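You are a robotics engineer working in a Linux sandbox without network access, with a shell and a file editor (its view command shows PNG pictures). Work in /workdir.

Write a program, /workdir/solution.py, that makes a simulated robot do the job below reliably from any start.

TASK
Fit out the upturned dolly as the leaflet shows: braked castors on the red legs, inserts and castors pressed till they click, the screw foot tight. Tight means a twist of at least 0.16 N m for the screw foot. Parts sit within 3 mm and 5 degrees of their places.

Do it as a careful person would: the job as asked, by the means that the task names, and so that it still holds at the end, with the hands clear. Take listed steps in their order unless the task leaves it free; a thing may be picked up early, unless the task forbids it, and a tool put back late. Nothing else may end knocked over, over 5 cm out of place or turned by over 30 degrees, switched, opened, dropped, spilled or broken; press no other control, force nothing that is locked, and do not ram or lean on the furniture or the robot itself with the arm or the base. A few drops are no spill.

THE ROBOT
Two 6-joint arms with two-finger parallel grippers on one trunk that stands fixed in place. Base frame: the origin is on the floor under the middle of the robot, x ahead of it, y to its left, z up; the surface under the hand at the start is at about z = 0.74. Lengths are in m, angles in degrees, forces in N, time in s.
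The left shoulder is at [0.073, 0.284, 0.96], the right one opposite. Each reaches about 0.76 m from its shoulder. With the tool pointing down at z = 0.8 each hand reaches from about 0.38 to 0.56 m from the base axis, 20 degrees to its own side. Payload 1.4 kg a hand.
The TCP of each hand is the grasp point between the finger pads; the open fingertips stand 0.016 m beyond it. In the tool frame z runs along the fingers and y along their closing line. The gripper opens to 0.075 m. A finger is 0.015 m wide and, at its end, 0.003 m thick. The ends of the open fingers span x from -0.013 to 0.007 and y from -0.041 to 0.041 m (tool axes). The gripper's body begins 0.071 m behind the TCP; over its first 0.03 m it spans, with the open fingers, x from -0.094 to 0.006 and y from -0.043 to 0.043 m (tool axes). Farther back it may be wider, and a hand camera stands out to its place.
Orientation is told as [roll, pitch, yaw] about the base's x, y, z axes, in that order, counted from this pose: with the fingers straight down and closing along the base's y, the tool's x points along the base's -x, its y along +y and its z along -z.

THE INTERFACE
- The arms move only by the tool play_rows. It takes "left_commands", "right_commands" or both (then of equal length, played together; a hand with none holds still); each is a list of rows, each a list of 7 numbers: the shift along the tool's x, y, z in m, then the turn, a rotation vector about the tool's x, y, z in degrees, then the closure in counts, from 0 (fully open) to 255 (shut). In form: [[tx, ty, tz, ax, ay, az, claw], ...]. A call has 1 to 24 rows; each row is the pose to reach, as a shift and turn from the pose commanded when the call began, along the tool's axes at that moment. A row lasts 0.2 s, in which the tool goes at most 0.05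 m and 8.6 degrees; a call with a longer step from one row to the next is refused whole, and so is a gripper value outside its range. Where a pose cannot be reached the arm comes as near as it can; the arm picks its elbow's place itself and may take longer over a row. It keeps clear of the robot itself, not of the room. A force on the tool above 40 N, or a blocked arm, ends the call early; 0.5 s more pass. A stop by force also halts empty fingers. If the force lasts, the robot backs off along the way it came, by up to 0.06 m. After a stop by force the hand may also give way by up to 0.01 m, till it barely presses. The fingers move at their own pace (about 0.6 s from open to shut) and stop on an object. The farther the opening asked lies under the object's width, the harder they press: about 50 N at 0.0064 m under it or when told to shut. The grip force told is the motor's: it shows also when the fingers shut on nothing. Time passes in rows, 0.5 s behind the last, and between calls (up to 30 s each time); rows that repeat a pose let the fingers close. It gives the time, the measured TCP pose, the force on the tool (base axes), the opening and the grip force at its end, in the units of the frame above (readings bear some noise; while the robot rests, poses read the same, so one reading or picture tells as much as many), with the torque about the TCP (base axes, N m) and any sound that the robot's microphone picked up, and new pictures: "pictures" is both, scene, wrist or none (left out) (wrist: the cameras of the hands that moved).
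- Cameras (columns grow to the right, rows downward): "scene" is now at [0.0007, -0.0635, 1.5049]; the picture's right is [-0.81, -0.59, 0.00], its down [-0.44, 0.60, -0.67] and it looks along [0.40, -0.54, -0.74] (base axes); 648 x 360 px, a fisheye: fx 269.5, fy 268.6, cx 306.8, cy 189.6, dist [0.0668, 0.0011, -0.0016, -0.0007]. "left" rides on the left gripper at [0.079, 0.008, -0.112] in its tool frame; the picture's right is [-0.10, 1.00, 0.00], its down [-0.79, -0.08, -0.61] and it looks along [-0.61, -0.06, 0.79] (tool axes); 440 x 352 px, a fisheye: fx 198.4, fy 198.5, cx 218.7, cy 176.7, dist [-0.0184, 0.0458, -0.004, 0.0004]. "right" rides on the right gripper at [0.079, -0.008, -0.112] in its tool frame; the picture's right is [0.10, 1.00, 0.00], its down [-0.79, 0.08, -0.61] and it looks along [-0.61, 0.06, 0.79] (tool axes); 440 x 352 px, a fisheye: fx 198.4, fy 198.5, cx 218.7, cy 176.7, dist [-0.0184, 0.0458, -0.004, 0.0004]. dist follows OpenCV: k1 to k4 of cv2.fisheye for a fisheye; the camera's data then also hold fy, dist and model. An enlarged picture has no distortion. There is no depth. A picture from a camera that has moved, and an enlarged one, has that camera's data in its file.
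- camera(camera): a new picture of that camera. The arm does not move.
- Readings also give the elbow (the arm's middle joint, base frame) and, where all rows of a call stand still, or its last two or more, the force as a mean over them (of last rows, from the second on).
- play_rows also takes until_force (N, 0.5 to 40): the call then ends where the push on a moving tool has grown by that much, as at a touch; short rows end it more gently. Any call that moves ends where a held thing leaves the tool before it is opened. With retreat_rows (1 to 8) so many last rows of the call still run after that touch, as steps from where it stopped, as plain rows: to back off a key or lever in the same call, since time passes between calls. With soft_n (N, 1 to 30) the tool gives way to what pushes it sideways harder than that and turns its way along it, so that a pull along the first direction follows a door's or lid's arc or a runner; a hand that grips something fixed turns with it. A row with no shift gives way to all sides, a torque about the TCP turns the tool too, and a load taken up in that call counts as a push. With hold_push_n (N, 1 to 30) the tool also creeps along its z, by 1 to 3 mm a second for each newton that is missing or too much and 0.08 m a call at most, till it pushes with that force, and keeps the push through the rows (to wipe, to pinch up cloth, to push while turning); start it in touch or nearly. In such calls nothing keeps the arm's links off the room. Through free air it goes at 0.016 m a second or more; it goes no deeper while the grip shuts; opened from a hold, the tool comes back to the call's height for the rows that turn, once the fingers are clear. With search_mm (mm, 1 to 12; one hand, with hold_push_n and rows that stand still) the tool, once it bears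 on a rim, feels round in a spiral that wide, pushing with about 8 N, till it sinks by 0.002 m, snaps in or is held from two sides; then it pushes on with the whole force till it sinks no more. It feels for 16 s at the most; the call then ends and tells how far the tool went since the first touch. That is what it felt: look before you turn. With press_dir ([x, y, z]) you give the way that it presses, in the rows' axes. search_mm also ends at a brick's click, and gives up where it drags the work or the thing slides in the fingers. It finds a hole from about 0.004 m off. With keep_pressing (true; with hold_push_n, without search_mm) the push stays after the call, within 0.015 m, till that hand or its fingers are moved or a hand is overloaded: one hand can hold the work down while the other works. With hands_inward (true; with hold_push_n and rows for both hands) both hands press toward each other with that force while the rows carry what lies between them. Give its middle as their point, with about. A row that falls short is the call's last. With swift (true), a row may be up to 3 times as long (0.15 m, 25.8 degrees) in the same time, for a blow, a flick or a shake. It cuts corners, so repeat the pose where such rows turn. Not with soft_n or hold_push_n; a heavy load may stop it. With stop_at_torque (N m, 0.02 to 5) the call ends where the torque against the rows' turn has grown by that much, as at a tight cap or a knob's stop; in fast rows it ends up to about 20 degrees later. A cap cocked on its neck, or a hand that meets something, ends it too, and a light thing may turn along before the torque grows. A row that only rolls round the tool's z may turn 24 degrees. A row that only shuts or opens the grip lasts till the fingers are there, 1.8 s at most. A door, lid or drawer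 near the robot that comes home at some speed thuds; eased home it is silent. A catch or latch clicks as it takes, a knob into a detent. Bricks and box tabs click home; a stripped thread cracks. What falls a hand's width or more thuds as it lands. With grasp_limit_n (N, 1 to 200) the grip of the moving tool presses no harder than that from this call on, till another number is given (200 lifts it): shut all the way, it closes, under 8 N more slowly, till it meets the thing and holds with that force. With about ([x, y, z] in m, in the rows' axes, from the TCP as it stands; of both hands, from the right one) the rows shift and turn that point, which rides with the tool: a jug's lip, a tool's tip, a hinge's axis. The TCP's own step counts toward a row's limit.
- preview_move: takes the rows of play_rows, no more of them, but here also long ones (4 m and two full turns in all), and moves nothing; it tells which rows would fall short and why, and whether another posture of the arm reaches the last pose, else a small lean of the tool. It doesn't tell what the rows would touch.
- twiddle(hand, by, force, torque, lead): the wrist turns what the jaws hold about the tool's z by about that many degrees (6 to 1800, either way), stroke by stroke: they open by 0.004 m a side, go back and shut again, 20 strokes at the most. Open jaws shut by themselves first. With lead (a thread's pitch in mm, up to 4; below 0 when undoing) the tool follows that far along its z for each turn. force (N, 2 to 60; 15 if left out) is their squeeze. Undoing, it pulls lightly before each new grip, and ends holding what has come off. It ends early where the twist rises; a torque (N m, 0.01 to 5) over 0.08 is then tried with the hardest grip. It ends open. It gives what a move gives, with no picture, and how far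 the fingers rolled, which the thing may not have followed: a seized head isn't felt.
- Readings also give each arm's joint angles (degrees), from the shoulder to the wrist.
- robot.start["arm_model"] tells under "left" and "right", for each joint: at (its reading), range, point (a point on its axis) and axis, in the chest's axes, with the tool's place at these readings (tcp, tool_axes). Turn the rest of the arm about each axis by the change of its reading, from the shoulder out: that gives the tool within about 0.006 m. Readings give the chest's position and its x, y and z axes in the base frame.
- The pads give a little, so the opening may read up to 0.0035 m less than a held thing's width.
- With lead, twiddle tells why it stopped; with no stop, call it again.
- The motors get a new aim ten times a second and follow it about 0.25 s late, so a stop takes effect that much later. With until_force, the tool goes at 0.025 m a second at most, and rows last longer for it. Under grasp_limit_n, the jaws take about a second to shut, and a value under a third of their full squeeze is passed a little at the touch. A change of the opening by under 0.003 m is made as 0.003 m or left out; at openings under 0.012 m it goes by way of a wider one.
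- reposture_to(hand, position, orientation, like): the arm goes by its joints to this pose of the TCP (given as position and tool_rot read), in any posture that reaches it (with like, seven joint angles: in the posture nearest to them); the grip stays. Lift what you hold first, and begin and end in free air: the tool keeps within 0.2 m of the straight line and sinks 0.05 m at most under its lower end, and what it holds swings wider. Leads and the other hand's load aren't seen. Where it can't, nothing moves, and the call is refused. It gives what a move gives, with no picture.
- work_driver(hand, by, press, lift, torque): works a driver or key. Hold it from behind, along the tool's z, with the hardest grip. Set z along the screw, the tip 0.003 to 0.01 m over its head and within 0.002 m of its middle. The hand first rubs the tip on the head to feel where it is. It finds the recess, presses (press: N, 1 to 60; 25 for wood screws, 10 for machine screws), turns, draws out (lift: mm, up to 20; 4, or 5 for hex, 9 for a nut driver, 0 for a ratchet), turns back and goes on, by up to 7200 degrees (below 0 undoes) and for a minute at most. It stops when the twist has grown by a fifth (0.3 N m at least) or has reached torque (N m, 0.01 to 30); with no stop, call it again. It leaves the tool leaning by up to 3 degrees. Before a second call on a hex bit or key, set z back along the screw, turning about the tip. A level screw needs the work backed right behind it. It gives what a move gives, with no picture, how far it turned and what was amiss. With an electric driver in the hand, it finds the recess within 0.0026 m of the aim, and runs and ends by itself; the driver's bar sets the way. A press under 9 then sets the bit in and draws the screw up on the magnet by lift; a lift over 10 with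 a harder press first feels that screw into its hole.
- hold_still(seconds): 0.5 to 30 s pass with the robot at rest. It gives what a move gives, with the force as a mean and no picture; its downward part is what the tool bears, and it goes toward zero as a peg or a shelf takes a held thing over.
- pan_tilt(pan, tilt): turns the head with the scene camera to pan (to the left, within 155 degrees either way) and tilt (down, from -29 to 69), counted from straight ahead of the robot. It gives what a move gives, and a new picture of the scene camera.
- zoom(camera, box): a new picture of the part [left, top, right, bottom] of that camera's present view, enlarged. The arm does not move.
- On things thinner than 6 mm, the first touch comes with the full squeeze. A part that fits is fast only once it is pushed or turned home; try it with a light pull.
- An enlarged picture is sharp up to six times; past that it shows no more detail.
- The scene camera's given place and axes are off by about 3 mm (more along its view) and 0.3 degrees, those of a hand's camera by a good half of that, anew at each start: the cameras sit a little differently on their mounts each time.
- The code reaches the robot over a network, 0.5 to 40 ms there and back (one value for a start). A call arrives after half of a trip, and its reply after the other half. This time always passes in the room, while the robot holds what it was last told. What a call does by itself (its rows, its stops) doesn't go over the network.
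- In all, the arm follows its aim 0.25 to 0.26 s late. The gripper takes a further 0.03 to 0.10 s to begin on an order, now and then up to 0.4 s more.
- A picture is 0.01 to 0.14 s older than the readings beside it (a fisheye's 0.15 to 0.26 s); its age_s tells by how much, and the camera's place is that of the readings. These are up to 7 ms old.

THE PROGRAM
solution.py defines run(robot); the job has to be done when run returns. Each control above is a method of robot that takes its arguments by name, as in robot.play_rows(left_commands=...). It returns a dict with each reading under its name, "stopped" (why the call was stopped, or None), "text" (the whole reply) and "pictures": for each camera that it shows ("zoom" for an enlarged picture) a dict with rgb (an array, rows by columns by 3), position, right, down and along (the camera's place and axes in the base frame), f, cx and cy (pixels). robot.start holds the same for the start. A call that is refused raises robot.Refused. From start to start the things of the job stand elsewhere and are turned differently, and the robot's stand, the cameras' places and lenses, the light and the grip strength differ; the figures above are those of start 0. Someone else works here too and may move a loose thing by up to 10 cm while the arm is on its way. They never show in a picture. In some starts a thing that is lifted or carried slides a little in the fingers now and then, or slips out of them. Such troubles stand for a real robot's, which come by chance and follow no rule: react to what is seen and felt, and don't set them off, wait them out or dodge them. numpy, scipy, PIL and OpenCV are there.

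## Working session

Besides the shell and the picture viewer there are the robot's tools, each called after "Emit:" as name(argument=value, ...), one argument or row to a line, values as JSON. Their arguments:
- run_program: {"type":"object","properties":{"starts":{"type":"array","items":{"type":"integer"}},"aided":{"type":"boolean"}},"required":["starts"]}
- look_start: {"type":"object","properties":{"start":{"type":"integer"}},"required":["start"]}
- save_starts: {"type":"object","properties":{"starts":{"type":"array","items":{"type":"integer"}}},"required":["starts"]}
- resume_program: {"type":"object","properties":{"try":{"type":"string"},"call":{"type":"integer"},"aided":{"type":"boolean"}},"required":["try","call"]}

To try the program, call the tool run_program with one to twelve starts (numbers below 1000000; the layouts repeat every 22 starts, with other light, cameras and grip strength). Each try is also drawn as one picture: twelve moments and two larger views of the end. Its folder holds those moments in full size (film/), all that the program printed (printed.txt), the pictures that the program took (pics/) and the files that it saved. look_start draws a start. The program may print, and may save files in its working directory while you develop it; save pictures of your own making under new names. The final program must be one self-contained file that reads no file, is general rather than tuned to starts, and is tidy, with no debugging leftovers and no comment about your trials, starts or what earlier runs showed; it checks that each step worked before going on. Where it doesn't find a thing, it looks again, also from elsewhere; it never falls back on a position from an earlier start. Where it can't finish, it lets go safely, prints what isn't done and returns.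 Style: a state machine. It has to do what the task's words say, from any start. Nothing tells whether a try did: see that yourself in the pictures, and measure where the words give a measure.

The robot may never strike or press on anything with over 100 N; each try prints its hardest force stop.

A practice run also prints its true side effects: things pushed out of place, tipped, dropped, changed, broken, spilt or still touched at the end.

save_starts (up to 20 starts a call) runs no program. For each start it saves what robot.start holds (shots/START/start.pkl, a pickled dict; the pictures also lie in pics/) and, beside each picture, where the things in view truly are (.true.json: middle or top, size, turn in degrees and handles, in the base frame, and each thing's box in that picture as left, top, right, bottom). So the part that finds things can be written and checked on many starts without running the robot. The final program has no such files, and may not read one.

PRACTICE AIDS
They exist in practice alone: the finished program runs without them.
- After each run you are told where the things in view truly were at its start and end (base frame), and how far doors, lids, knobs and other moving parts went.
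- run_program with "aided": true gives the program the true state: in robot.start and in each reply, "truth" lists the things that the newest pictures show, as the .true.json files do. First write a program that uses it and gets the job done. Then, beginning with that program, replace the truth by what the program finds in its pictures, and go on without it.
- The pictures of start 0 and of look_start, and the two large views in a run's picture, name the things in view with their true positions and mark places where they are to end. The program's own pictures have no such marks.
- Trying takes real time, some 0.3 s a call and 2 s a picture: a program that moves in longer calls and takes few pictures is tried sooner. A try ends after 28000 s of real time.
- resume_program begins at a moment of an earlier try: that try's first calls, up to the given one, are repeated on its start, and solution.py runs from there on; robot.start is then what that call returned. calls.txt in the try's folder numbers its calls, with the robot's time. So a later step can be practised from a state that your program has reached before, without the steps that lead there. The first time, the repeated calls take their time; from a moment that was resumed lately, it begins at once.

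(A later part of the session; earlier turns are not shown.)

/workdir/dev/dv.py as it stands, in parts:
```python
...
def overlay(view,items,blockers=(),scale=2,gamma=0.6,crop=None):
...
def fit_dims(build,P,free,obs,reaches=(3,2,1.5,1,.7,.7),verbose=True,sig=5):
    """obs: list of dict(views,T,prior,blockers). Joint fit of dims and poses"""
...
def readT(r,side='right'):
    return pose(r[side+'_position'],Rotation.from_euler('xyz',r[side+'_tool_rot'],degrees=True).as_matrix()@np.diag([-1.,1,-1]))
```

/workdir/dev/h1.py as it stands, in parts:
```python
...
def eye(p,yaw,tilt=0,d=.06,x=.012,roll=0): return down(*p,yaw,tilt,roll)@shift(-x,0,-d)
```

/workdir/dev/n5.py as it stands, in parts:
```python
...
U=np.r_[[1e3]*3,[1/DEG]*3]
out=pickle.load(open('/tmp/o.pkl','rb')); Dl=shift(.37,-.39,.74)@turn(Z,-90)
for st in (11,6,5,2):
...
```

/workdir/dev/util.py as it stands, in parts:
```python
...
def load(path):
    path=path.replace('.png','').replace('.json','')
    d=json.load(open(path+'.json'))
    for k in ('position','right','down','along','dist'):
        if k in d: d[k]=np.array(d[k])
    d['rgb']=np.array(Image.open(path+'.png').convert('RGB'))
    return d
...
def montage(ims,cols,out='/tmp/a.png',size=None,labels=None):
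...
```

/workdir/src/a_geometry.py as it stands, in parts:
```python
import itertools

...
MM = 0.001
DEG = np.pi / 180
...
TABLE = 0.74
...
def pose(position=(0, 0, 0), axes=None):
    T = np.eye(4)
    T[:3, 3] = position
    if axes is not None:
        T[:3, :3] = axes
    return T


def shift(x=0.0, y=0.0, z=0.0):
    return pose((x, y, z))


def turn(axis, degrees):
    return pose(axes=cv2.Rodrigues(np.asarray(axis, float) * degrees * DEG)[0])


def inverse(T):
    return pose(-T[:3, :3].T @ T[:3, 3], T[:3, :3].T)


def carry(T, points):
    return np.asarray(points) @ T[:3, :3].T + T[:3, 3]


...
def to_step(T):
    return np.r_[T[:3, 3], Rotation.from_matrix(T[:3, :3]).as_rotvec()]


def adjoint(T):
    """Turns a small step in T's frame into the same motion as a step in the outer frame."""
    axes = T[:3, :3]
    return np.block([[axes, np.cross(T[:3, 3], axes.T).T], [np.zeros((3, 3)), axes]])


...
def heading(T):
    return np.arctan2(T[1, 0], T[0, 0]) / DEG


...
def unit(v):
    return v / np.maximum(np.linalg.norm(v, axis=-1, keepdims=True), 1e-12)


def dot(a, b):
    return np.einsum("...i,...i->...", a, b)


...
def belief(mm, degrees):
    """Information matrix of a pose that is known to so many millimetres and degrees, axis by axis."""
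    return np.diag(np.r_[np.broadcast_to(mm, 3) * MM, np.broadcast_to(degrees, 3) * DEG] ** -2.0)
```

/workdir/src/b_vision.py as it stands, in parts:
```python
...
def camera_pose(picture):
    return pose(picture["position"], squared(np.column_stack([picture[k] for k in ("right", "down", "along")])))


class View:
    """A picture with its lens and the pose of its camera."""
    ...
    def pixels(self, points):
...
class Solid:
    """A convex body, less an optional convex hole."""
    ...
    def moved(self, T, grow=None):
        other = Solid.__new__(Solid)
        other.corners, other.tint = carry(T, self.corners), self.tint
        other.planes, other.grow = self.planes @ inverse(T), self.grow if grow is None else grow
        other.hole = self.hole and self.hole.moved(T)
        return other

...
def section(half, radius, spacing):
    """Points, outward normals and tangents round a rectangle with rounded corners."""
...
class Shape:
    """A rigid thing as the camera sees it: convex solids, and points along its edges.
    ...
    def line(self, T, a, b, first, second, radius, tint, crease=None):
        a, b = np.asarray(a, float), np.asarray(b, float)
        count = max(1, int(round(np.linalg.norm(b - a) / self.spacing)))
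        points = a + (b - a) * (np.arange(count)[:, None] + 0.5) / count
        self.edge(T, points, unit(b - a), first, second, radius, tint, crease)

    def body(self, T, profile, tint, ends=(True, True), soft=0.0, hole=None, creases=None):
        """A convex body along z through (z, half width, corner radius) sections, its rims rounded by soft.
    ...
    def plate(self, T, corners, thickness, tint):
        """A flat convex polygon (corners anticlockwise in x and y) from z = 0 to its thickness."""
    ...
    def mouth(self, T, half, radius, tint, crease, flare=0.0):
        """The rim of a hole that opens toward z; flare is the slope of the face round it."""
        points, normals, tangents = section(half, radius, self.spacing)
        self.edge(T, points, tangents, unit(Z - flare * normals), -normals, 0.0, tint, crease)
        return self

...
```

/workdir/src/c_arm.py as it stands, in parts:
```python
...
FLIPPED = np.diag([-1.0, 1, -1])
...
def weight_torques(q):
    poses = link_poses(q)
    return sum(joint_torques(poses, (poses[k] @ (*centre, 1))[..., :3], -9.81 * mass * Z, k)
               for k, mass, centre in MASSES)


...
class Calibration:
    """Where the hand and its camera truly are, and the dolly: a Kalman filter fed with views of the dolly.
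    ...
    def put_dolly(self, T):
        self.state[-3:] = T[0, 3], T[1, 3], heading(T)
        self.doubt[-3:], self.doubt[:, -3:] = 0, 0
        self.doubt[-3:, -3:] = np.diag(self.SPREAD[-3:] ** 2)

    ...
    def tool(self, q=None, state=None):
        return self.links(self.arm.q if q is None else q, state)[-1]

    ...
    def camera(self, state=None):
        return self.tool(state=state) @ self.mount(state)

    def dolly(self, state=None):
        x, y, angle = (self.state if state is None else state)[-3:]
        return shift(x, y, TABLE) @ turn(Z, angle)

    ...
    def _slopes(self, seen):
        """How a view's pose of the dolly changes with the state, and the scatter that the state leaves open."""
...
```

```bash
cd /workdir/dev; cat > n6.py <<'E'
from dv import *
from scipy.optimize import least_squares
U=np.r_[[1e3]*3,[1/DEG]*3]
out=pickle.load(open('/tmp/o.pkl','rb'))
for k in (1,2):
  S=[];R=[];C=[]
  for st,d in out.items():
    class A: mount=d['mount']; base=d['base']; q=None
    cal=Calibration(A); cal.put_dolly(shift(.37,-.39,.74)@turn(Z,-90)); s0=cal.state.copy(); sp=cal.SPREAD.copy(); sp[-3:]=.0001,.0001,.01; sp[[3,4,5]]=2.5; sp[12:15]=.015,.015,.008
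    W=[]
    for o in d['O']:
        A.q=o['q']; W.append(np.linalg.cholesky(np.linalg.inv(cal._slopes(o['seen'][k])[1]+np.linalg.inv(o['info'][k]+belief(50,20)))).T)
    def res(x,o): A.q=o['q']; return to_step(inverse(cal.dolly(s0+x*sp))@cal.camera(s0+x*sp)@o['seen'][k])
    r=least_squares(lambda x:np.concatenate([x]+[w@res(x,o) for w,o in zip(W,d['O'])]),np.zeros(27))
    s=s0+r.x*sp; S.append(s); cal.state=s; e=[]
    for o in d['O']:
        A.q=o['q']; e.append(to_step(inverse(cal.tool())@cal.camera()@o['seen'][k]@inverse(cal.dolly())@cal.tool())*U)
    R.append(e); C.append(round(2*r.cost))
    if k==2: print(st,s[:6].round(1),(s[12:24]*np.r_[U,U]).round(1))
  S=np.array(S); S[:,12:18]*=U; S[:,18:24]*=U; print(C); print(S.mean(0).round(2)[:24]); print(S.std(0).round(2)[:24]); print(np.c_[np.mean(R,0),np.std(R,0)].round(2))
print(np.array([weight_torques(o['q']) for o in d['O']]).round(2))
E
python n6.py
```

```text
[59, 85, 88, 89, 105, 105, 122, 53, 105, 100, 119, 77]
[-0.09 -0.43  0.39 -1.13  0.08  0.53  0.05  0.03  0.09  0.81  1.29  0.8  -0.03  0.46  3.4  -0.01 -0.12 -0.   -0.03 -1.21  0.33 -0.16  0.2   0.16]
[0.47 0.35 0.28 2.38 1.37 2.04 0.   0.01 0.02 0.16 0.1  0.   9.62 2.01 3.15 0.12 0.28 0.   0.66 0.9  1.1  0.09 0.14 0.13]
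[[-1.63  1.45 -0.16  0.49  0.53  0.07  1.05  0.62  0.56  0.32  0.43  0.13]
 [ 0.19  0.96 -0.58  0.18  0.   -0.2   0.14  0.12  0.24  0.07  0.08  0.05]
 [ 0.54 -0.24 -0.26 -0.17 -0.26 -0.07  0.17  0.36  0.18  0.09  0.08  0.1 ]
 [-0.67 -0.13 -0.08 -0.29  0.23 -0.07  0.33  0.32  0.09  0.07  0.1   0.06]
 [ 1.09 -1.7  -0.58 -0.21 -0.38 -0.02  0.41  0.5   0.34  0.13  0.1   0.05]
 [ 0.05 -0.07  0.64 -0.01 -0.12  0.2   0.29  0.25  0.72  0.12  0.18  0.06]
 [ 0.5  -0.85  0.38 -0.03 -0.12  0.17  0.23  0.3   0.22  0.07  0.08  0.05]]
0 [-0.4 -0.   0.2  1.3 -0.5 -2.3] [ 9.3  1.7  2.   0.  -0.5 -0.  -0.2 -0.2  0.4 -0.   0.1  0.1]
1 [ 0.1 -0.4  0.3 -1.5  0.4 -0.9] [-2.1  1.6  3.5 -0.  -0.1  0.   0.  -0.8  1.8 -0.1  0.2  0.1]
2 [-0.2 -0.4  0.6 -1.2  0.3  1.6] [ 1.5  0.8  8.9  0.   0.1 -0.   0.6 -2.8 -0.9 -0.2  0.3  0.2]
3 [-0.  -0.5  0.3 -1.   0.3  1.6] [-0.3  0.1  3.8  0.  -0.  -0.   0.1 -0.5 -0.8 -0.   0.3  0.2]
4 [-0.6 -0.6  0.5 -0.5 -2.1  3.7] [ 3.2 -4.9  4.4 -0.2  0.2 -0.  -0.3 -0.5  1.8 -0.2  0.2  0.2]
5 [ 0.5 -1.  -0.1 -2.9  1.5  2.4] [-9.8 -0.2  3.2  0.2  0.3  0.  -0.6 -2.   0.3 -0.3  0.3  0.3]
6 [-0.3 -0.9  0.3 -5.6  0.3 -2. ] [-19.1   4.2   5.8  -0.1   0.1  -0.   -1.2  -1.8   0.6  -0.3   0.2   0.2]
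7 [-1.1  0.1  0.8 -2.7 -3.1 -3. ] [-3.6  0.2  6.3 -0.2 -0.4 -0.  -0.2 -1.2  0.8 -0.1 -0.2 -0.2]
8 [ 0.2 -0.7  0.2 -1.3  0.8  2.4] [-2.2 -0.9  0.6  0.1 -0.1  0.  -0.1 -2.5  0.6 -0.2  0.2  0.2]
9 [-0.3 -0.5  0.8 -1.6  0.   0.5] [ 0.3  1.3  6.7  0.  -0.3 -0.   1.5 -2.9 -0.9 -0.1  0.2  0.1]
10 [ 0.1 -0.5  0.5 -1.3  0.5  1.6] [ 0.   0.2  2.9  0.  -0.1  0.   0.4 -0.4  2.7 -0.1  0.3  0.2]
11 [ 0.7 -0.5  0.   4.8  2.2  0.5] [23.2  1.2 -3.6  0.1 -0.5  0.   0.7 -0.9  0.9 -0.1  0.1  0.1]
[63, 91, 93, 85, 96, 109, 143, 57, 100, 105, 123, 86]
[-0.12 -0.49  0.36 -1.12  0.05  0.51  0.05  0.03  0.1   0.83  1.33  0.8   0.04  0.44  3.68 -0.01 -0.11 -0.    0.06 -1.39  0.61 -0.14  0.18  0.14]
[0.47 0.31 0.27 2.37 1.37 2.04 0.   0.01 0.02 0.16 0.1  0.   9.66 2.04 3.09 0.11 0.24 0.   0.66 0.95 1.08 0.09 0.13 0.12]
[[-1.41  1.38 -0.39  0.46  0.44  0.04  0.65  0.67  0.46  0.32  0.3   0.12]
 [ 0.15  0.91 -0.28  0.11  0.02 -0.2   0.13  0.12  0.24  0.06  0.05  0.06]
 [ 0.56 -0.35 -0.33 -0.21 -0.27 -0.08  0.15  0.35  0.16  0.09  0.09  0.1 ]
 [-0.63 -0.09 -0.11 -0.28  0.23 -0.07  0.27  0.32  0.07  0.06  0.09  0.06]
 [ 0.98 -1.55 -0.55 -0.16 -0.34 -0.03  0.36  0.42  0.33  0.11  0.09  0.05]
 [ 0.1  -0.02  0.65  0.01 -0.12  0.22  0.25  0.24  0.72  0.11  0.16  0.06]
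 [ 0.48 -0.86  0.41 -0.02 -0.12  0.17  0.23  0.31  0.18  0.06  0.07  0.04]]
[[ 0.    8.51  5.18  0.02  0.   -0.  ]
 [ 0.    8.52  5.31  0.25  0.07  0.  ]
 [ 0.    9.61  5.5   0.39  0.05 -0.  ]
 [ 0.    9.95  5.   -0.15  0.04  0.  ]
 [ 0.    4.77  5.04  0.    0.    0.  ]
 [ 0.    6.18  4.78 -0.15 -0.05  0.  ]
 [ 0.    7.1   5.05  0.01 -0.    0.  ]]
```

```bash
cd /workdir/dev; rm -f /tmp/a.png; python -c "
from dv import *
ims=[]
for s,k in ((3,'fingers2'),(11,'fingers')):
    d=pickle.load(open(f'/workdir/runs/016_start{s}/s.pkl','rb')); p=d[k]
    r=d['cal'][-1]['r'] if k=='fingers2' else d['start']; T=readT(r); v=View(p)
    im=cv2.resize((255*(p['rgb']/255.)**.5).astype(np.uint8),None,fx=1.5,fy=1.5,interpolation=cv2.INTER_CUBIC)
    for sy in(-1,1):
        for a,b in (((7,37.5,16),(7,37.5,-60)),((7,37.5,16),(-8,37.5,16)),((-8,37.5,16),(-34,37.5,-12)),((-34,37.5,-12),(-52,37.5,-30)),((7,40.5,16),(7,45.5,-12)),((7,45.5,-12),(7,49.5,-25))):
            for u in v.pixels(carry(T,np.linspace(a,b,12)*(1,sy,1)*MM)): cv2.circle(im,tuple(np.int32((u+.5)*1.5)),1,(255,0,0),-1)
    ims.append(im)
montage(ims,2)
"
```

```text
(no output)
```

View /tmp/a.png

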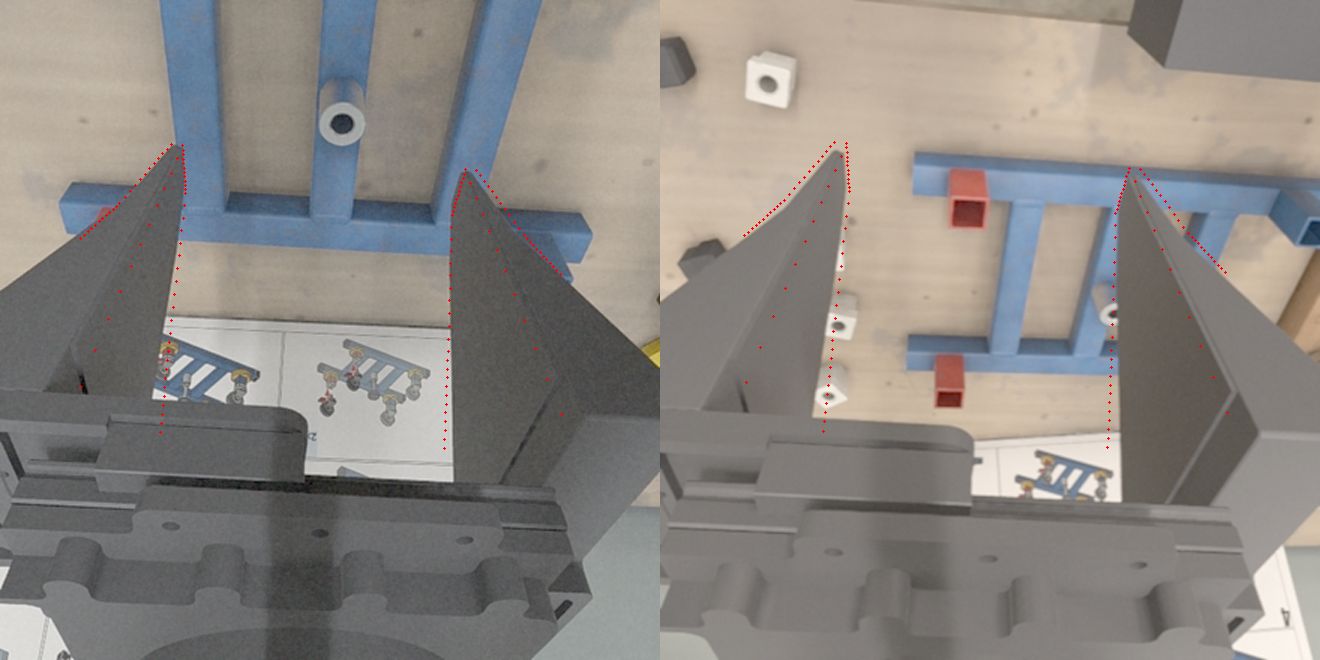

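```bash
cd /workdir/dev; cat > n7.py <<'E'
from dv import *
U=np.r_[[1e3]*3,[1/DEG]*3]
def fingers(P,sp=1.5*MM):
    s=Shape(sp); p=P; I=np.eye(4)
    for sy in(-1,1):
        m=np.array([1,sy,1])
        out=np.array([(7,p['o0'],14),(7,p['o1'],2),(7,p['o2'],-10),(7,p['o3'],-30)])*m*MM
        back=np.array([(6,p['i0'],15),(-8,p['i1'],15),(-20,p['i2'],2),(-34,p['i3'],-12),(-50,p['i4'],-28)])*m*MM
        for a,b in zip(out,out[1:]): s.line(I,a,b,X,sy*Y,0,'black')
        for a,b in zip(back,back[1:]): s.line(I,a,b,-sy*Y,unit(Z-X*.5),0,'black')
        tip=np.array([(7,38,p['t']),(7,40.5,p['t'])])*m*MM
        for k in range(2): s.line(I,*tip,X,Z,0,'black')
    return s
P=dict(o0=41,o1=43,o2=45.5,o3=52,i0=37.5,i1=37.5,i2=38,i3=38.5,i4=39.5,t=16)
O=[]
for st in range(12):
    d=pickle.load(open(f'/workdir/runs/016_start{st}/s.pkl','rb'))
    V=[View(x['zoom'],inverse(readT(d['start']))@camera_pose(d['start']['pictures']['right'])@inverse(camera_pose(x['r']['pictures']['right']))@camera_pose(x['zoom'])) for x in d['cal'][:4]]
    V.append(View(d['fingers2'],V[0].camera@inverse(camera_pose(d['cal'][0]['zoom']))@camera_pose(d['cal'][0]['r']['pictures']['right'])@inverse(camera_pose(d['cal'][-1]['r']['pictures']['right']))@camera_pose(d['fingers2'])))
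    M=inverse(readT(d['start']))@camera_pose(d['start']['pictures']['right'])
    lever=adjoint(M); prior=np.linalg.inv(lever@np.linalg.inv(belief(1.7,.2))@lever.T)
    O.append(dict(views=V,T=np.eye(4),T0=np.eye(4),prior=prior,blockers=[],M=M))
P=fit_dims(fingers,P,list(P),O,(5,4,3,2,1.5,1,.7,.7),sig=1.5)
E=[]
for o in O:
    e=to_step(inverse(o['M'])@inverse(o['T'])@o['M'])*U; E.append(e); print(e.round(2),round(o['fit'].share,2),o['fit'].found,round(o['fit'].error,2), (np.sqrt(np.diag(np.linalg.inv(o['fit'].information+o['prior'])))*U).round(2))
print(np.mean(E,0),np.std(E,0))
pickle.dump([o['T'] for o in O],open('/tmp/f.pkl','wb'))
montage([overlay(O[i]['views'][-1],[(fingers(P),O[i]['T'])],scale=1.5,gamma=.5,crop=(0,60,440,340)) for i in(3,11)],2)
E
rm -f /tmp/a.png; python n7.py
```

```text
5 share 0.65 o0=41.07 o1=43.22 o2=45.49 o3=53.63 i0=37.03 i1=38.10 i2=38.43 i3=39.63 i4=40.85 t=16.43
4 share 0.86 o0=41.05 o1=43.19 o2=45.32 o3=53.58 i0=36.99 i1=38.14 i2=38.47 i3=39.68 i4=40.98 t=16.55
3 share 0.87 o0=41.04 o1=43.17 o2=45.28 o3=53.56 i0=36.99 i1=38.15 i2=38.48 i3=39.68 i4=40.98 t=16.52
2 share 0.87 o0=41.00 o1=43.13 o2=45.24 o3=53.53 i0=36.95 i1=38.13 i2=38.46 i3=39.65 i4=40.95 t=16.52
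1.5 share 0.88 o0=41.03 o1=43.15 o2=45.26 o3=53.57 i0=36.93 i1=38.13 i2=38.45 i3=39.65 i4=40.94 t=16.61
1 share 0.88 o0=41.08 o1=43.19 o2=45.32 o3=53.65 i0=36.90 i1=38.14 i2=38.45 i3=39.65 i4=40.94 t=16.76
0.7 share 0.88 o0=41.12 o1=43.21 o2=45.36 o3=53.69 i0=36.88 i1=38.15 i2=38.45 i3=39.65 i4=40.94 t=16.84
0.7 share 0.88 o0=41.13 o1=43.22 o2=45.38 o3=53.72 i0=36.87 i1=38.15 i2=38.45 i3=39.65 i4=40.94 t=16.88
sd o0=0.19 o1=0.18 o2=0.20 o3=0.22 i0=0.12 i1=0.12 i2=0.11 i3=0.11 i4=0.12 t=0.27
[-0.12 -1.04 -1.13  0.08 -0.09  0.33] 0.88 722 0.13 [0.06 0.07 0.13 0.1  0.12 0.12]
[ 0.9  -0.95  0.67  0.06 -0.13  0.08] 0.91 742 0.12 [0.06 0.07 0.13 0.1  0.12 0.11]
[ 1.58 -1.38 -3.8   0.08 -0.1   0.23] 0.85 695 0.14 [0.06 0.07 0.14 0.11 0.12 0.12]
[ 1.14 -0.09 -2.88  0.14 -0.06 -0.01] 0.88 720 0.1 [0.06 0.07 0.13 0.1  0.12 0.12]
[ 0.5  -0.91  0.54  0.04 -0.14  0.05] 0.86 700 0.12 [0.06 0.07 0.13 0.11 0.12 0.12]
[ 0.42 -1.21 -1.32 -0.05 -0.08  0.02] 0.86 707 0.1 [0.06 0.07 0.13 0.1  0.12 0.12]
[-0.49 -1.91  0.24  0.09 -0.11  0.09] 0.88 714 0.13 [0.06 0.07 0.13 0.1  0.12 0.12]
[-0.33 -2.14 -0.    0.07 -0.3  -0.02] 0.91 747 0.11 [0.06 0.07 0.13 0.1  0.12 0.11]
[ 0.81 -3.05 -0.1   0.06 -0.09 -0.03] 0.91 737 0.1 [0.06 0.07 0.13 0.1  0.12 0.11]
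[ 2.31 -1.91 -2.91  0.12 -0.11  0.04] 0.86 702 0.14 [0.06 0.07 0.14 0.11 0.13 0.12]
[ 1.65 -1.3   2.9   0.08 -0.1   0.2 ] 0.89 721 0.12 [0.06 0.07 0.13 0.1  0.12 0.12]
[ 0.89 -2.27  0.29  0.1  -0.13  0.11] 0.82 666 0.14 [0.06 0.07 0.14 0.11 0.13 0.12]
[ 0.7712 -1.514  -0.6257  0.0717 -0.1195  0.0905] [0.804  0.7474 1.8008 0.0448 0.0589 0.1058]
```

View /tmp/a.png

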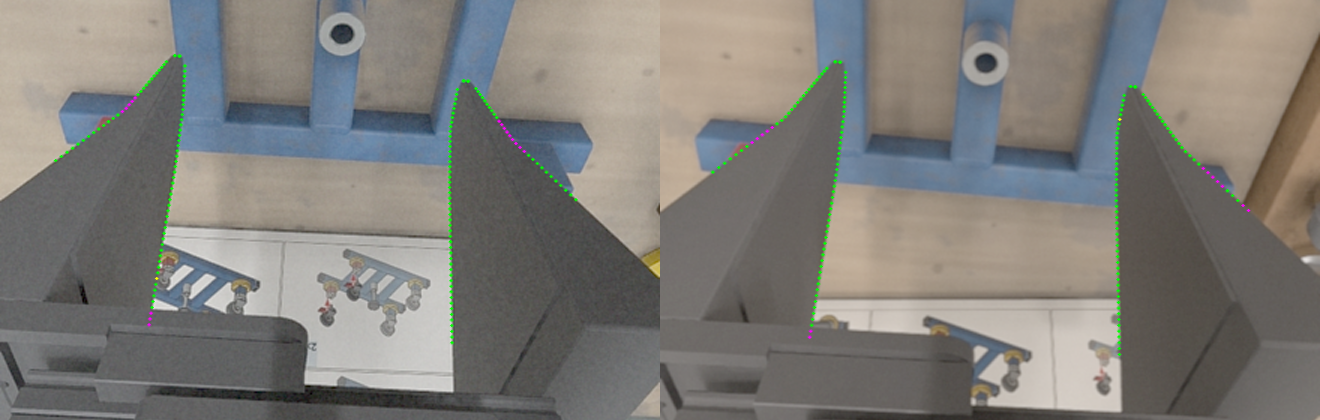

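```bash
cd /workdir; cat > src/d_things.py <<'E'


# ---------------------------------------------------------------- the things of the job (sizes in mm)
# A part's origin is where it bears on its seat, and it goes in along its -z.

I = np.eye(4)
RAIL_END, RAIL_Y, LEG_X, LEG_TOP, BOSS_TOP, TUBE = 160, 90, 122, 65, 55, 12.5
RACK_TOP, RACK_SLOTS = 30, (-124, -62, 0, 62, 124)


def at(x=0.0, y=0.0, z=0.0):
    return shift(x * MM, y * MM, z * MM)


def sections(*rows):
    """Sections of a body from rows of (z, half width, corner radius), or of (z, radius) where it is round."""
    return [tuple(np.array(v) * MM for v in (row[0], row[1], row[-1])) for row in rows]


def box(x, y, z, T=I):
    """A box for the collision checks, from its extents: its pose and half sizes."""
    low, high = np.array([x, y, z], float).T
    return T @ at(*(low + high) / 2), (high - low) / 2 * MM


def dolly_shape():
    shape, tube = Shape(3 * MM), (TUBE, 3.5)
    for sy in (-1, 1):
        shape.body(at(0, sy * RAIL_Y, TUBE) @ turn(Y, 90), sections((-RAIL_END, *tube), (RAIL_END, *tube)), "blue",
                   ends=(False, False))
        for sx in (-1, 1):
            end = at(sx * RAIL_END, sy * RAIL_Y, TUBE) @ turn(Y, 90 * sx)
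            shape.mouth(end, 10.5 * MM, 0.8 * MM, "light", "light")
            points, normals, tangents = section(TUBE * MM, 3.5 * MM, shape.spacing)
            shape.edge(end, points, tangents, normals, Z, 0, None, "blue")
            top = normals @ end[2, :3] > 0.9
            shape.edge(end, points[top], tangents[top], normals[top], Z, 0, "blue")
            leg = at(sx * LEG_X, sy * RAIL_Y)
            shape.body(leg, sections((2 * TUBE, TUBE, 2.3), (LEG_TOP, TUBE, 2.3)), "red" if sx > 0 else "blue",
                       ends=(False, True))
            shape.mouth(leg @ at(z=LEG_TOP), 10.5 * MM, 0.8 * MM, "light", "light")
    for x in (-75, 0, 75):
        shape.body(at(x, 0, TUBE) @ turn(X, 90), sections((-74.5, *tube), (74.5, *tube)), "blue", ends=(False, False))
    shape.body(I, sections((2 * TUBE, 10.5), (BOSS_TOP, 10.5)), "light", ends=(False, True))
    return shape.mouth(at(z=BOSS_TOP), 5 * MM, 5 * MM, "light", "light")


def buffer_shape():
    shape = Shape(1 * MM)
    shape.body(I, sections((-14, 8.6, 2), (-10, 10.4, 2), (0, 10.4, 2)), "black", ends=(True, False))
    return shape.body(I, sections((0, 12.45, 1.5), (13.5, 12.45, 1.5), (16, 9.85, 1.5)), "black")


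def foot_shape():
    shape = Shape(1.5 * MM)
    shape.body(I, sections((-18, 4), (-16, 5), (0, 5)), "steel", ends=(True, False))
    shape.body(I, sections((0, 8.2), (8, 8.2)), "steel")
    shape.body(I, sections((8, 5), (54, 5)), "steel", ends=(False, False))
    return shape.body(I, sections((54, 20.3), (66.7, 20.3), (68, 19)), "black")


def ring_shape():
    shape = Shape(1.5 * MM)
    shape.body(I, sections((0, 25), (3, 28), (13, 28), (16, 25)), "yellow", creases={2: "light"},
               hole=sections((-1, 13.85, 1), (17, 13.85, 1)))
    for face in (at(z=14.4), at(z=1.6) @ turn(X, 180)):
        shape.mouth(face, 13.15 * MM, 2.2 * MM, "yellow", "light", flare=1)
    return shape


def insert_shape():
    shape = Shape(1 * MM)
    shape.body(I, sections((-21, 9.1, 1), (-19, 10.3, 1), (0, 10.3, 1)), "white", ends=(True, False))
    shape.body(I, sections((0, 12.5, 1.9), (10, 12.5, 1.9), (11, 11.5, 1.9)), "white",
               hole=sections((-1, 6.5), (13, 6.5)))
    return shape.mouth(at(z=9.3), 5.7 * MM, 5.7 * MM, "light", "light", flare=1)


def castor_shape(braked):
    shape = Shape(1.5 * MM)
    shape.body(I, sections((-22, 4), (-20, 5), (0, 5)), "steel", ends=(True, False))
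    shape.body(I, sections((0, 18), (10, 18), (12, 16)), "steel", creases={1: "steel", 2: "steel"})
    wheel = at(14.3, 0, 42) @ turn(X, 90)
    shape.body(wheel, sections((-9, 22), (-6, 25), (6, 25), (9, 22)), "grey")
    fork = np.array([(-16, 11), (17, 11), (23.8, 42), (19.3, 49.2), (9.3, 49.2), (4.8, 42)]) * MM
    for side, y in ((0, 13), (180, -11.3)):
        shape.body(wheel @ turn(X, side), sections((8, 15.2), (9.3, 15.2)), "light", ends=(False, True),
                   creases={1: "light"})
        shape.plate(at(y=y) @ turn(X, 90), fork, 1.7 * MM, "steel")
    if braked:
        shape.body(at(45.5, 0, 17) @ turn(Y, 77), sections((-28, (2, 10.5), 1), (0, (2, 10.5), 1)), "red",
                   ends=(False, True))
    return shape


def finger_shape():
    """The outlines of the wide open fingers, in the tool's frame."""
    shape = Shape(1.5 * MM)
    outer = np.array([(7, 41.05, 14), (7, 43.15, 2), (7, 45.25, -10), (7, 53.55, -30)])
    inner = np.array([(6, 36.95, 15), (-8, 38.15, 15), (-20, 38.45, 2), (-34, 39.65, -12), (-50, 40.95, -28)])
    tip = np.array([(7, 38, 16.6), (7, 40.5, 16.6)])
    for side in (-1, 1):
        for line, faces in ((outer, (X, side * Y)), (inner, (-side * Y, unit(Z - X / 2))), (tip, (X, Z))):
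            points = line * (1, side, 1) * MM
            for a, b in zip(points, points[1:]):
                shape.line(I, a, b, *faces, 0, "black")
    return shape


def pinch(T, tilt):
    """The tool's pose with its pads on T's z axis, leaning by tilt, and its lowest corner at T's level."""
    leaning = turn(Y, -tilt) @ pose(axes=FLIPPED) @ at(z=-12)
    corners = carry(leaning, np.array([(7, 0, 16), (-8, 0, 16)]) * MM)
    return T @ shift(z=-corners[:, 2].min()) @ leaning


def upright_grips(level, yaws, tilts):
    return [(pinch(at(z=level) @ turn(Z, yaw), tilt), tilt) for yaw in yaws for tilt in tilts]


def buffer_grips():
    """By the sides of the head, the fingers' straight edge just behind the shoulder; or the other way round."""
    grips = []
    for side in range(0, 360, 90):
        lying = turn(Z, side) @ turn(Y, -90)
        for tilt in (-20, -10, 0, 10, 20, 30, 40):
            grip = pinch(at(z=-9 + max(tilt, 0) / 4), tilt)
            (x0, _, z0), (x1, _, z1) = carry(grip, np.array([(7, 0, 16), (7, 0, -20)]) * MM)
            edge = min(x0, np.interp(TUBE * MM, (z0, z1), (x0, x1)))
            grips.append((lying @ shift(2.5 * MM - edge) @ grip, tilt))
        grips += [(lying @ pinch(at(8, 0, -8) @ turn(Z, 180), tilt), tilt) for tilt in (0, 15, 30)]
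    return grips


class Kind:
    """A sort of thing: its looks, its bulk, and for a part how it lies, is held and goes in."""

    def __init__(self, name, shape, colour, boxes, rests=(I,), turns=(0,), grips=(), width=0, depth=0,
                 squeeze=200, push=0):
        self.name, self.shape, self.colour, self.boxes, self.rests = name, shape, colour, boxes, rests
        self.turns = [turn(Z, angle) for angle in turns]
        self.grips, self.tilts = np.array([g[0] for g in grips]), np.array([g[1] for g in grips])
        self.width, self.depth, self.squeeze, self.push = width * MM, depth * MM, squeeze, push
        self.corners = np.vstack([carry(T, half * list(itertools.product((-1, 1), repeat=3))) for T, half in boxes])
        self.middle = (self.corners.min(0) + self.corners.max(0)) / 2
        self.radius = np.linalg.norm(self.corners - self.middle, axis=1).max()


def castor_kind(name, braked):
    boxes = [box((-5, 5), (-5, 5), (-22, 0)), box((-18, 18), (-18, 18), (0, 12)), box((-13, 24), (-15, 15), (12, 49)),
             box((-10, 39), (-9, 9), (32, 52)), box((-3, 31), (-9, 9), (20, 66))]
    return Kind(name, castor_shape(braked), "grey", boxes + [box((18, 46), (-11, 11), (9, 19))] * braked,
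                rests=[], width=50, depth=22, push=30,
                grips=[(at(14.3) @ g, tilt) for g, tilt in upright_grips(31, (90, 270), (-15, 0, 15, 30, 45))])


SQUARE = (0, 90, 180, 270)
WIDE = (-TUBE, TUBE)
DOLLY = Kind("dolly", dolly_shape(), "blue",
             [box((-RAIL_END, RAIL_END), WIDE, (0, 25), at(y=y)) for y in (-RAIL_Y, RAIL_Y)]
             + [box(WIDE, (-RAIL_Y, RAIL_Y), (0, 25), at(x)) for x in (-75, 0, 75)]
             + [box(WIDE, WIDE, (0, LEG_TOP), at(x, y)) for x in (-LEG_X, LEG_X) for y in (-RAIL_Y, RAIL_Y)]
             + [box((-11, 11), (-11, 11), (0, BOSS_TOP))])
RACK = Kind("rack", Shape(4 * MM).body(I, sections((0, (33, 153), 0.5), (RACK_TOP, (33, 153), 0.5)), "wood"), "wood",
            [box((-33, 33), (-153, 153), (0, RACK_TOP))], turns=(0, 180))
LEAFLET = Kind("leaflet", Shape(8 * MM).plate(turn(Y, -60), np.array([(0, -210), (297, -210), (297, 210), (0, 210)]) * MM,
                                              0.5 * MM, "white"), "white",
               [box((0, 297), (-210, 210), (-30, 2), turn(Y, -60))])
BUFFER = Kind("end buffer", buffer_shape(), "black", [box(WIDE, WIDE, (0, 16)), box((-10, 10), (-10, 10), (-14, 0))],
              rests=[at(z=TUBE) @ turn(Y, 90)], turns=SQUARE, grips=buffer_grips(), width=25, depth=14, push=14)
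FOOT = Kind("screw foot", foot_shape(), "black",
            [box((-5, 5), (-5, 5), (-18, 0)), box((-8, 8), (-8, 8), (0, 54)), box((-19, 19), (-19, 19), (54, 68))],
            rests=[], turns=range(0, 360, 30), grips=upright_grips(52, range(0, 360, 45), (0,)), width=39, depth=18,
            push=4)
RING = Kind("bumper ring", ring_shape(), "yellow",
            [box((-26, 26), (-11, 11), (0, 16), turn(Z, angle)) for angle in (0, 45, 90, 135)], turns=SQUARE,
            grips=upright_grips(2.5, range(0, 360, 15), (0, 15, 30, 40)), width=56, depth=40, squeeze=20, push=5)
INSERT = Kind("leg insert", insert_shape(), "white", [box(WIDE, WIDE, (0, 11)), box((-10, 10), (-10, 10), (-21, 0))],
              rests=[at(z=21)], turns=SQUARE, grips=upright_grips(1.8, SQUARE, (-15, 0, 15, 30, 45)), width=25,
              depth=21, push=30)
PLAIN, BRAKED = castor_kind("plain castor", False), castor_kind("braked castor", True)
FINGERS = finger_shape()


class Thing:
    """A thing on the table; a part that has been fitted has a seat."""

    def __init__(self, kind, T):
        self.kind, self.T, self.seat = kind, T, None

    def middle(self):
        return carry(self.T, self.kind.middle)

    def solids(self):
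        return [solid.moved(self.T, 1.5 * MM) for solid in self.kind.shape.solids]


class Seat:
    """A place on the dolly that takes a part."""

    def __init__(self, kind, T, where):
        self.kind, self.T, self.where, self.part, self.tries = kind, T, where, None, 0


def leaflet_steps():
    """The seats in the dolly's frame (red legs toward +x), step by step as the leaflet shows them."""
    corners = [(sx, sy, f"{'red' if sx > 0 else 'blue'} corner {k + 1}") for sx in (-1, 1)
               for k, sy in enumerate((-1, 1))]

    def on_legs(kind, z, ends=(-1, 1)):
        return [Seat(kind, at(sx * LEG_X, sy * RAIL_Y, z), where) for sx, sy, where in corners if sx in ends]

    return [[Seat(BUFFER, at(sx * RAIL_END, sy * RAIL_Y, TUBE) @ turn(Y, 90 * sx), where) for sx, sy, where in corners],
            [Seat(FOOT, at(z=BOSS_TOP), "middle boss")], on_legs(RING, 2 * TUBE), on_legs(INSERT, LEG_TOP),
            on_legs(PLAIN, LEG_TOP + 11, (-1,)), on_legs(BRAKED, LEG_TOP + 11, (1,))]
E
cat > src/e_space.py <<'E'


# ---------------------------------------------------------------- room for the hand

FINGER_SECTIONS = np.array([(16, -8, 3), (-12, -34, 8), (-30, -52, 16), (-52, -94, 25), (-74, -94, 29)], float)
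HAND_BALLS = np.array([(x, y, z, 2) for x in np.linspace(-92, 5, 6) for y in np.linspace(-46, 46, 5) for z in (-62, -96)]
                      + [(-44, 0, z, 34) for z in (-120, -160, -200, -240)]
                      + [(79, -8, -112, 26), (40, -4, -120, 22)]) * MM
ROBOT_BOXES = [box((-200, 165), (-440, 440), (-300, -110)), box((-10, 125), (-365, -235), (-110, 90))]


@functools.lru_cache(None)
def hand_balls(opening):
    """Centres and radii of balls that cover the hand, in the tool's frame."""
    points = []
    for z in (16, 9, 0, -10, -20, -31, -42, -52, -63, -74):
        back, thickness = (np.interp(-z, -FINGER_SECTIONS[:, 0], FINGER_SECTIONS[:, k]) for k in (1, 2))
        splay = (16 - z) * 0.06
        points += [(x, side * (opening / MM / 2 + y), z, 0) for x in np.linspace(back, 7, int(-back / 14) + 3)
                   for side in (-1, 1) for y in (splay, thickness)]
    return np.r_[np.array(points) * MM, HAND_BALLS]


def hand_solids(T, opening):
    """What the hand hides from a camera."""
    parts = [[(x, side * (opening / MM / 2 + y), z) for z, back, thickness in rows for x in (back, 7)
              for y in (0, thickness)] for side in (-1, 1) for rows in (FINGER_SECTIONS[:2], FINGER_SECTIONS[1:])]
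    parts += [list(itertools.product((-94, 7), (-48, 48), (-98, -60))),
              list(itertools.product((-75, -13), (-31, 31), (-220, -90)))]
    return [Solid(np.array(corners) * MM, grow=1.2 * MM).moved(T) for corners in parts]


class Space:
    """The boxes that the hand has to keep clear of."""

    def __init__(self, things, chest):
        boxes = [(thing.T @ T, half) for thing in things for T, half in thing.kind.boxes]
        boxes += [(chest @ T, half) for T, half in ROBOT_BOXES]
        self.boxes = [(inverse(T), half) for T, half in boxes]

    def clearance(self, tools, balls, most=0.03, floor=0.0):
        """For each tool pose, the least distance of the balls from the boxes, and from the table plus floor."""
        points = (balls[:, :3] @ np.swapaxes(tools[:, :3, :3], 1, 2) + tools[:, None, :3, 3]).astype(np.float32)
        least = np.minimum((points[..., 2] - balls[:, 3]).min(1) - TABLE + floor, most)
        if len(tools) == 0:
            return least
        low, high = (points - balls[:, 3:]).min(1), (points + balls[:, 3:]).max(1)
        for back, half in self.boxes:
            gap = np.abs((low + high) / 2 - inverse(back)[:3, 3]) - (high - low) / 2 - half @ np.abs(back[:3, :3])
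            near = np.flatnonzero(gap.max(1) < least)
            if len(near):
                beyond = np.abs(carry(back.astype(np.float32), points[near])) - half.astype(np.float32)
                outside = np.maximum(beyond, 0)
                distance = np.sqrt(dot(outside, outside)) + np.minimum(beyond.max(-1), 0) - balls[:, 3]
                least[near] = np.minimum(least[near], distance.min(1))
        return least
E
sed -i 's/^import itertools/import functools\nimport itertools/' src/a_geometry.py
cd dev; cat > lay.py <<'E'
from dv import *
def layout(st):
    seen=[]
    for f in sorted(glob.glob(f'/workdir/shots/{st}/pics/*.true.json')):
        d=json.load(open(f))
        for t in (d if isinstance(d,list) else d['things']):
            if not any(t['centre']==u['centre'] for u in seen): seen.append(t)
    D=Thing(DOLLY,shift(.37,-.39,.74)@turn(Z,-90)); L=[D]
    for t in seen:
        T=pose(t['centre'])@turn(Z,t['yaw']); k={k.name:k for k in(BUFFER,RING,INSERT,PLAIN,BRAKED)}.get(t['name'])
        if k is None: continue
        if k is BUFFER: T=T@turn(Y,-90)
        L.append(Thing(k,T@pose(-k.middle)))
    C=[t for t in L if t.kind in(PLAIN,BRAKED)]; c=np.mean([t.T[:3,3] for t in C],0); a=heading(C[0].T)
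    L.append(Thing(RACK,shift(c[0],c[1],.74)@turn(Z,a))); L.append(Thing(FOOT,shift(c[0],c[1],.77)))
    return L
if __name__=='__main__':
  for st in range(20):
    L=layout(st); S=Space([t for t in L if t.kind is not DOLLY],shift(z=.96)); out=[]
    for seat in leaflet_steps()[0][:2]:
        G=BUFFER.grips; T=np.array([L[0].T@seat.T@s@g for g in G[:7] for s in BUFFER.turns]); T=T[T[:,2,2]<-.5]
        back=pose(L[0].T[:3,:3]@seat.T[:3,2]*.017)
        out.append(np.round(S.clearance(back@T,hand_balls(.025),floor=1)*1e3).astype(int))
        out.append(np.round(S.clearance((back@L[0].T@seat.T)[None],np.c_[BUFFER.corners,np.zeros(16)],floor=1)*1e3).astype(int))
    print(st,len(L),L[-2].T[:2,3],round(heading(L[-2].T)),*out)
E
python lay.py
```

```text
0 19 [ 0.3642 -0.1243] -97 [-15 -13 -10  -6   1  15  26] [30] [-13 -13 -13  -9  -5  -1   3] [19]
1 19 [ 0.4196 -0.114 ] -87 [-13 -14 -15  -9  -3  12  27] [30] [-13 -12 -10  -7   5  19  30] [30]
2 19 [ 0.38   -0.1391] -83 [-14 -14 -10  -9  -8  -5  -4] [11] [-15 -14 -14  -9  -7   3  15] [30]
3 19 [ 0.3644 -0.1228] -85 [-14 -14 -10  -9  -6   1  14] [26] [-12 -12 -13  -8  -1  13  29] [30]
4 19 [ 0.3524 -0.1648] -87 [-13 -13 -11 -13 -12 -12  -7] [-5] [-15 -14 -14 -14 -11  -7  -6] [4]
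5 19 [ 0.3654 -0.1473] -93 [-14 -14 -11  -9  -5  -5  -2] [16] [-11 -13 -14 -15  -9  -8  -5] [11]
6 19 [ 0.3504 -0.1362] -80 [-10 -10 -10 -11  -7  -5  -4] [12] [-14 -13 -10  -9   1   9  23] [30]
7 19 [ 0.4636 -0.1095] -88 [-4 -3  1  4 16 24 30] [30] [-13  -5  -4  -6  10  25  30] [30]
8 19 [ 0.375  -0.1195] -90 [-11 -11 -14  -9  -3  12  24] [30] [-17 -13 -11  -7  -3  11  24] [30]
9 19 [ 0.3474 -0.14  ] -86 [-11  -7  -7  -6  -5  -3  -2] [15] [-13 -11 -11  -6  -5   4  12] [25]
10 19 [ 0.361  -0.1348] -97 [-14 -13 -11  -8  -5   7  15] [28] [-14 -14 -10  -9  -6  -5  -4] [14]
11 19 [ 0.377  -0.1687] -90 [-13 -13 -13 -13 -12 -12  -7] [-5] [-13 -13 -11 -13 -12 -12  -8] [-5]
12 19 [ 0.3491 -0.13  ] -86 [-9 -9 -8 -4 -3  0  8] [21] [-14 -12 -13  -7  -4   9  22] [30]
13 19 [ 0.3816 -0.1263] -87 [-13 -12 -10  -5  -4   0  13] [30] [-17 -15 -15  -9  -5   9  24] [30]
14 19 [ 0.3718 -0.1373] -88 [-10 -11 -14 -10  -7  -2   4] [20] [-13 -13 -13  -7  -6   0  12] [26]
15 19 [ 0.3502 -0.1328] -77 [-10 -11 -10 -12  -7  -5  -4] [11] [-15 -12 -10  -5   0  14  29] [30]
16 19 [ 0.4    -0.1123] -90 [-13 -12  -7  -1   6  19  30] [30] [-12 -12  -9  -1   6  19  30] [30]
17 19 [ 0.3536 -0.1145] -93 [-13 -12  -8  -4   4  18  30] [30] [-16 -14 -14  -8  -4  11  22] [30]
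18 19 [ 0.3676 -0.1155] -86 [-13 -12 -13  -8  -5   8  22] [30] [-10 -10  -8  -5   5  19  30] [30]
19 19 [ 0.4052 -0.1143] -91 [-12 -12 -10  -1   7  19  30] [30] [-11 -10  -6  -2   1  15  30] [30]
```

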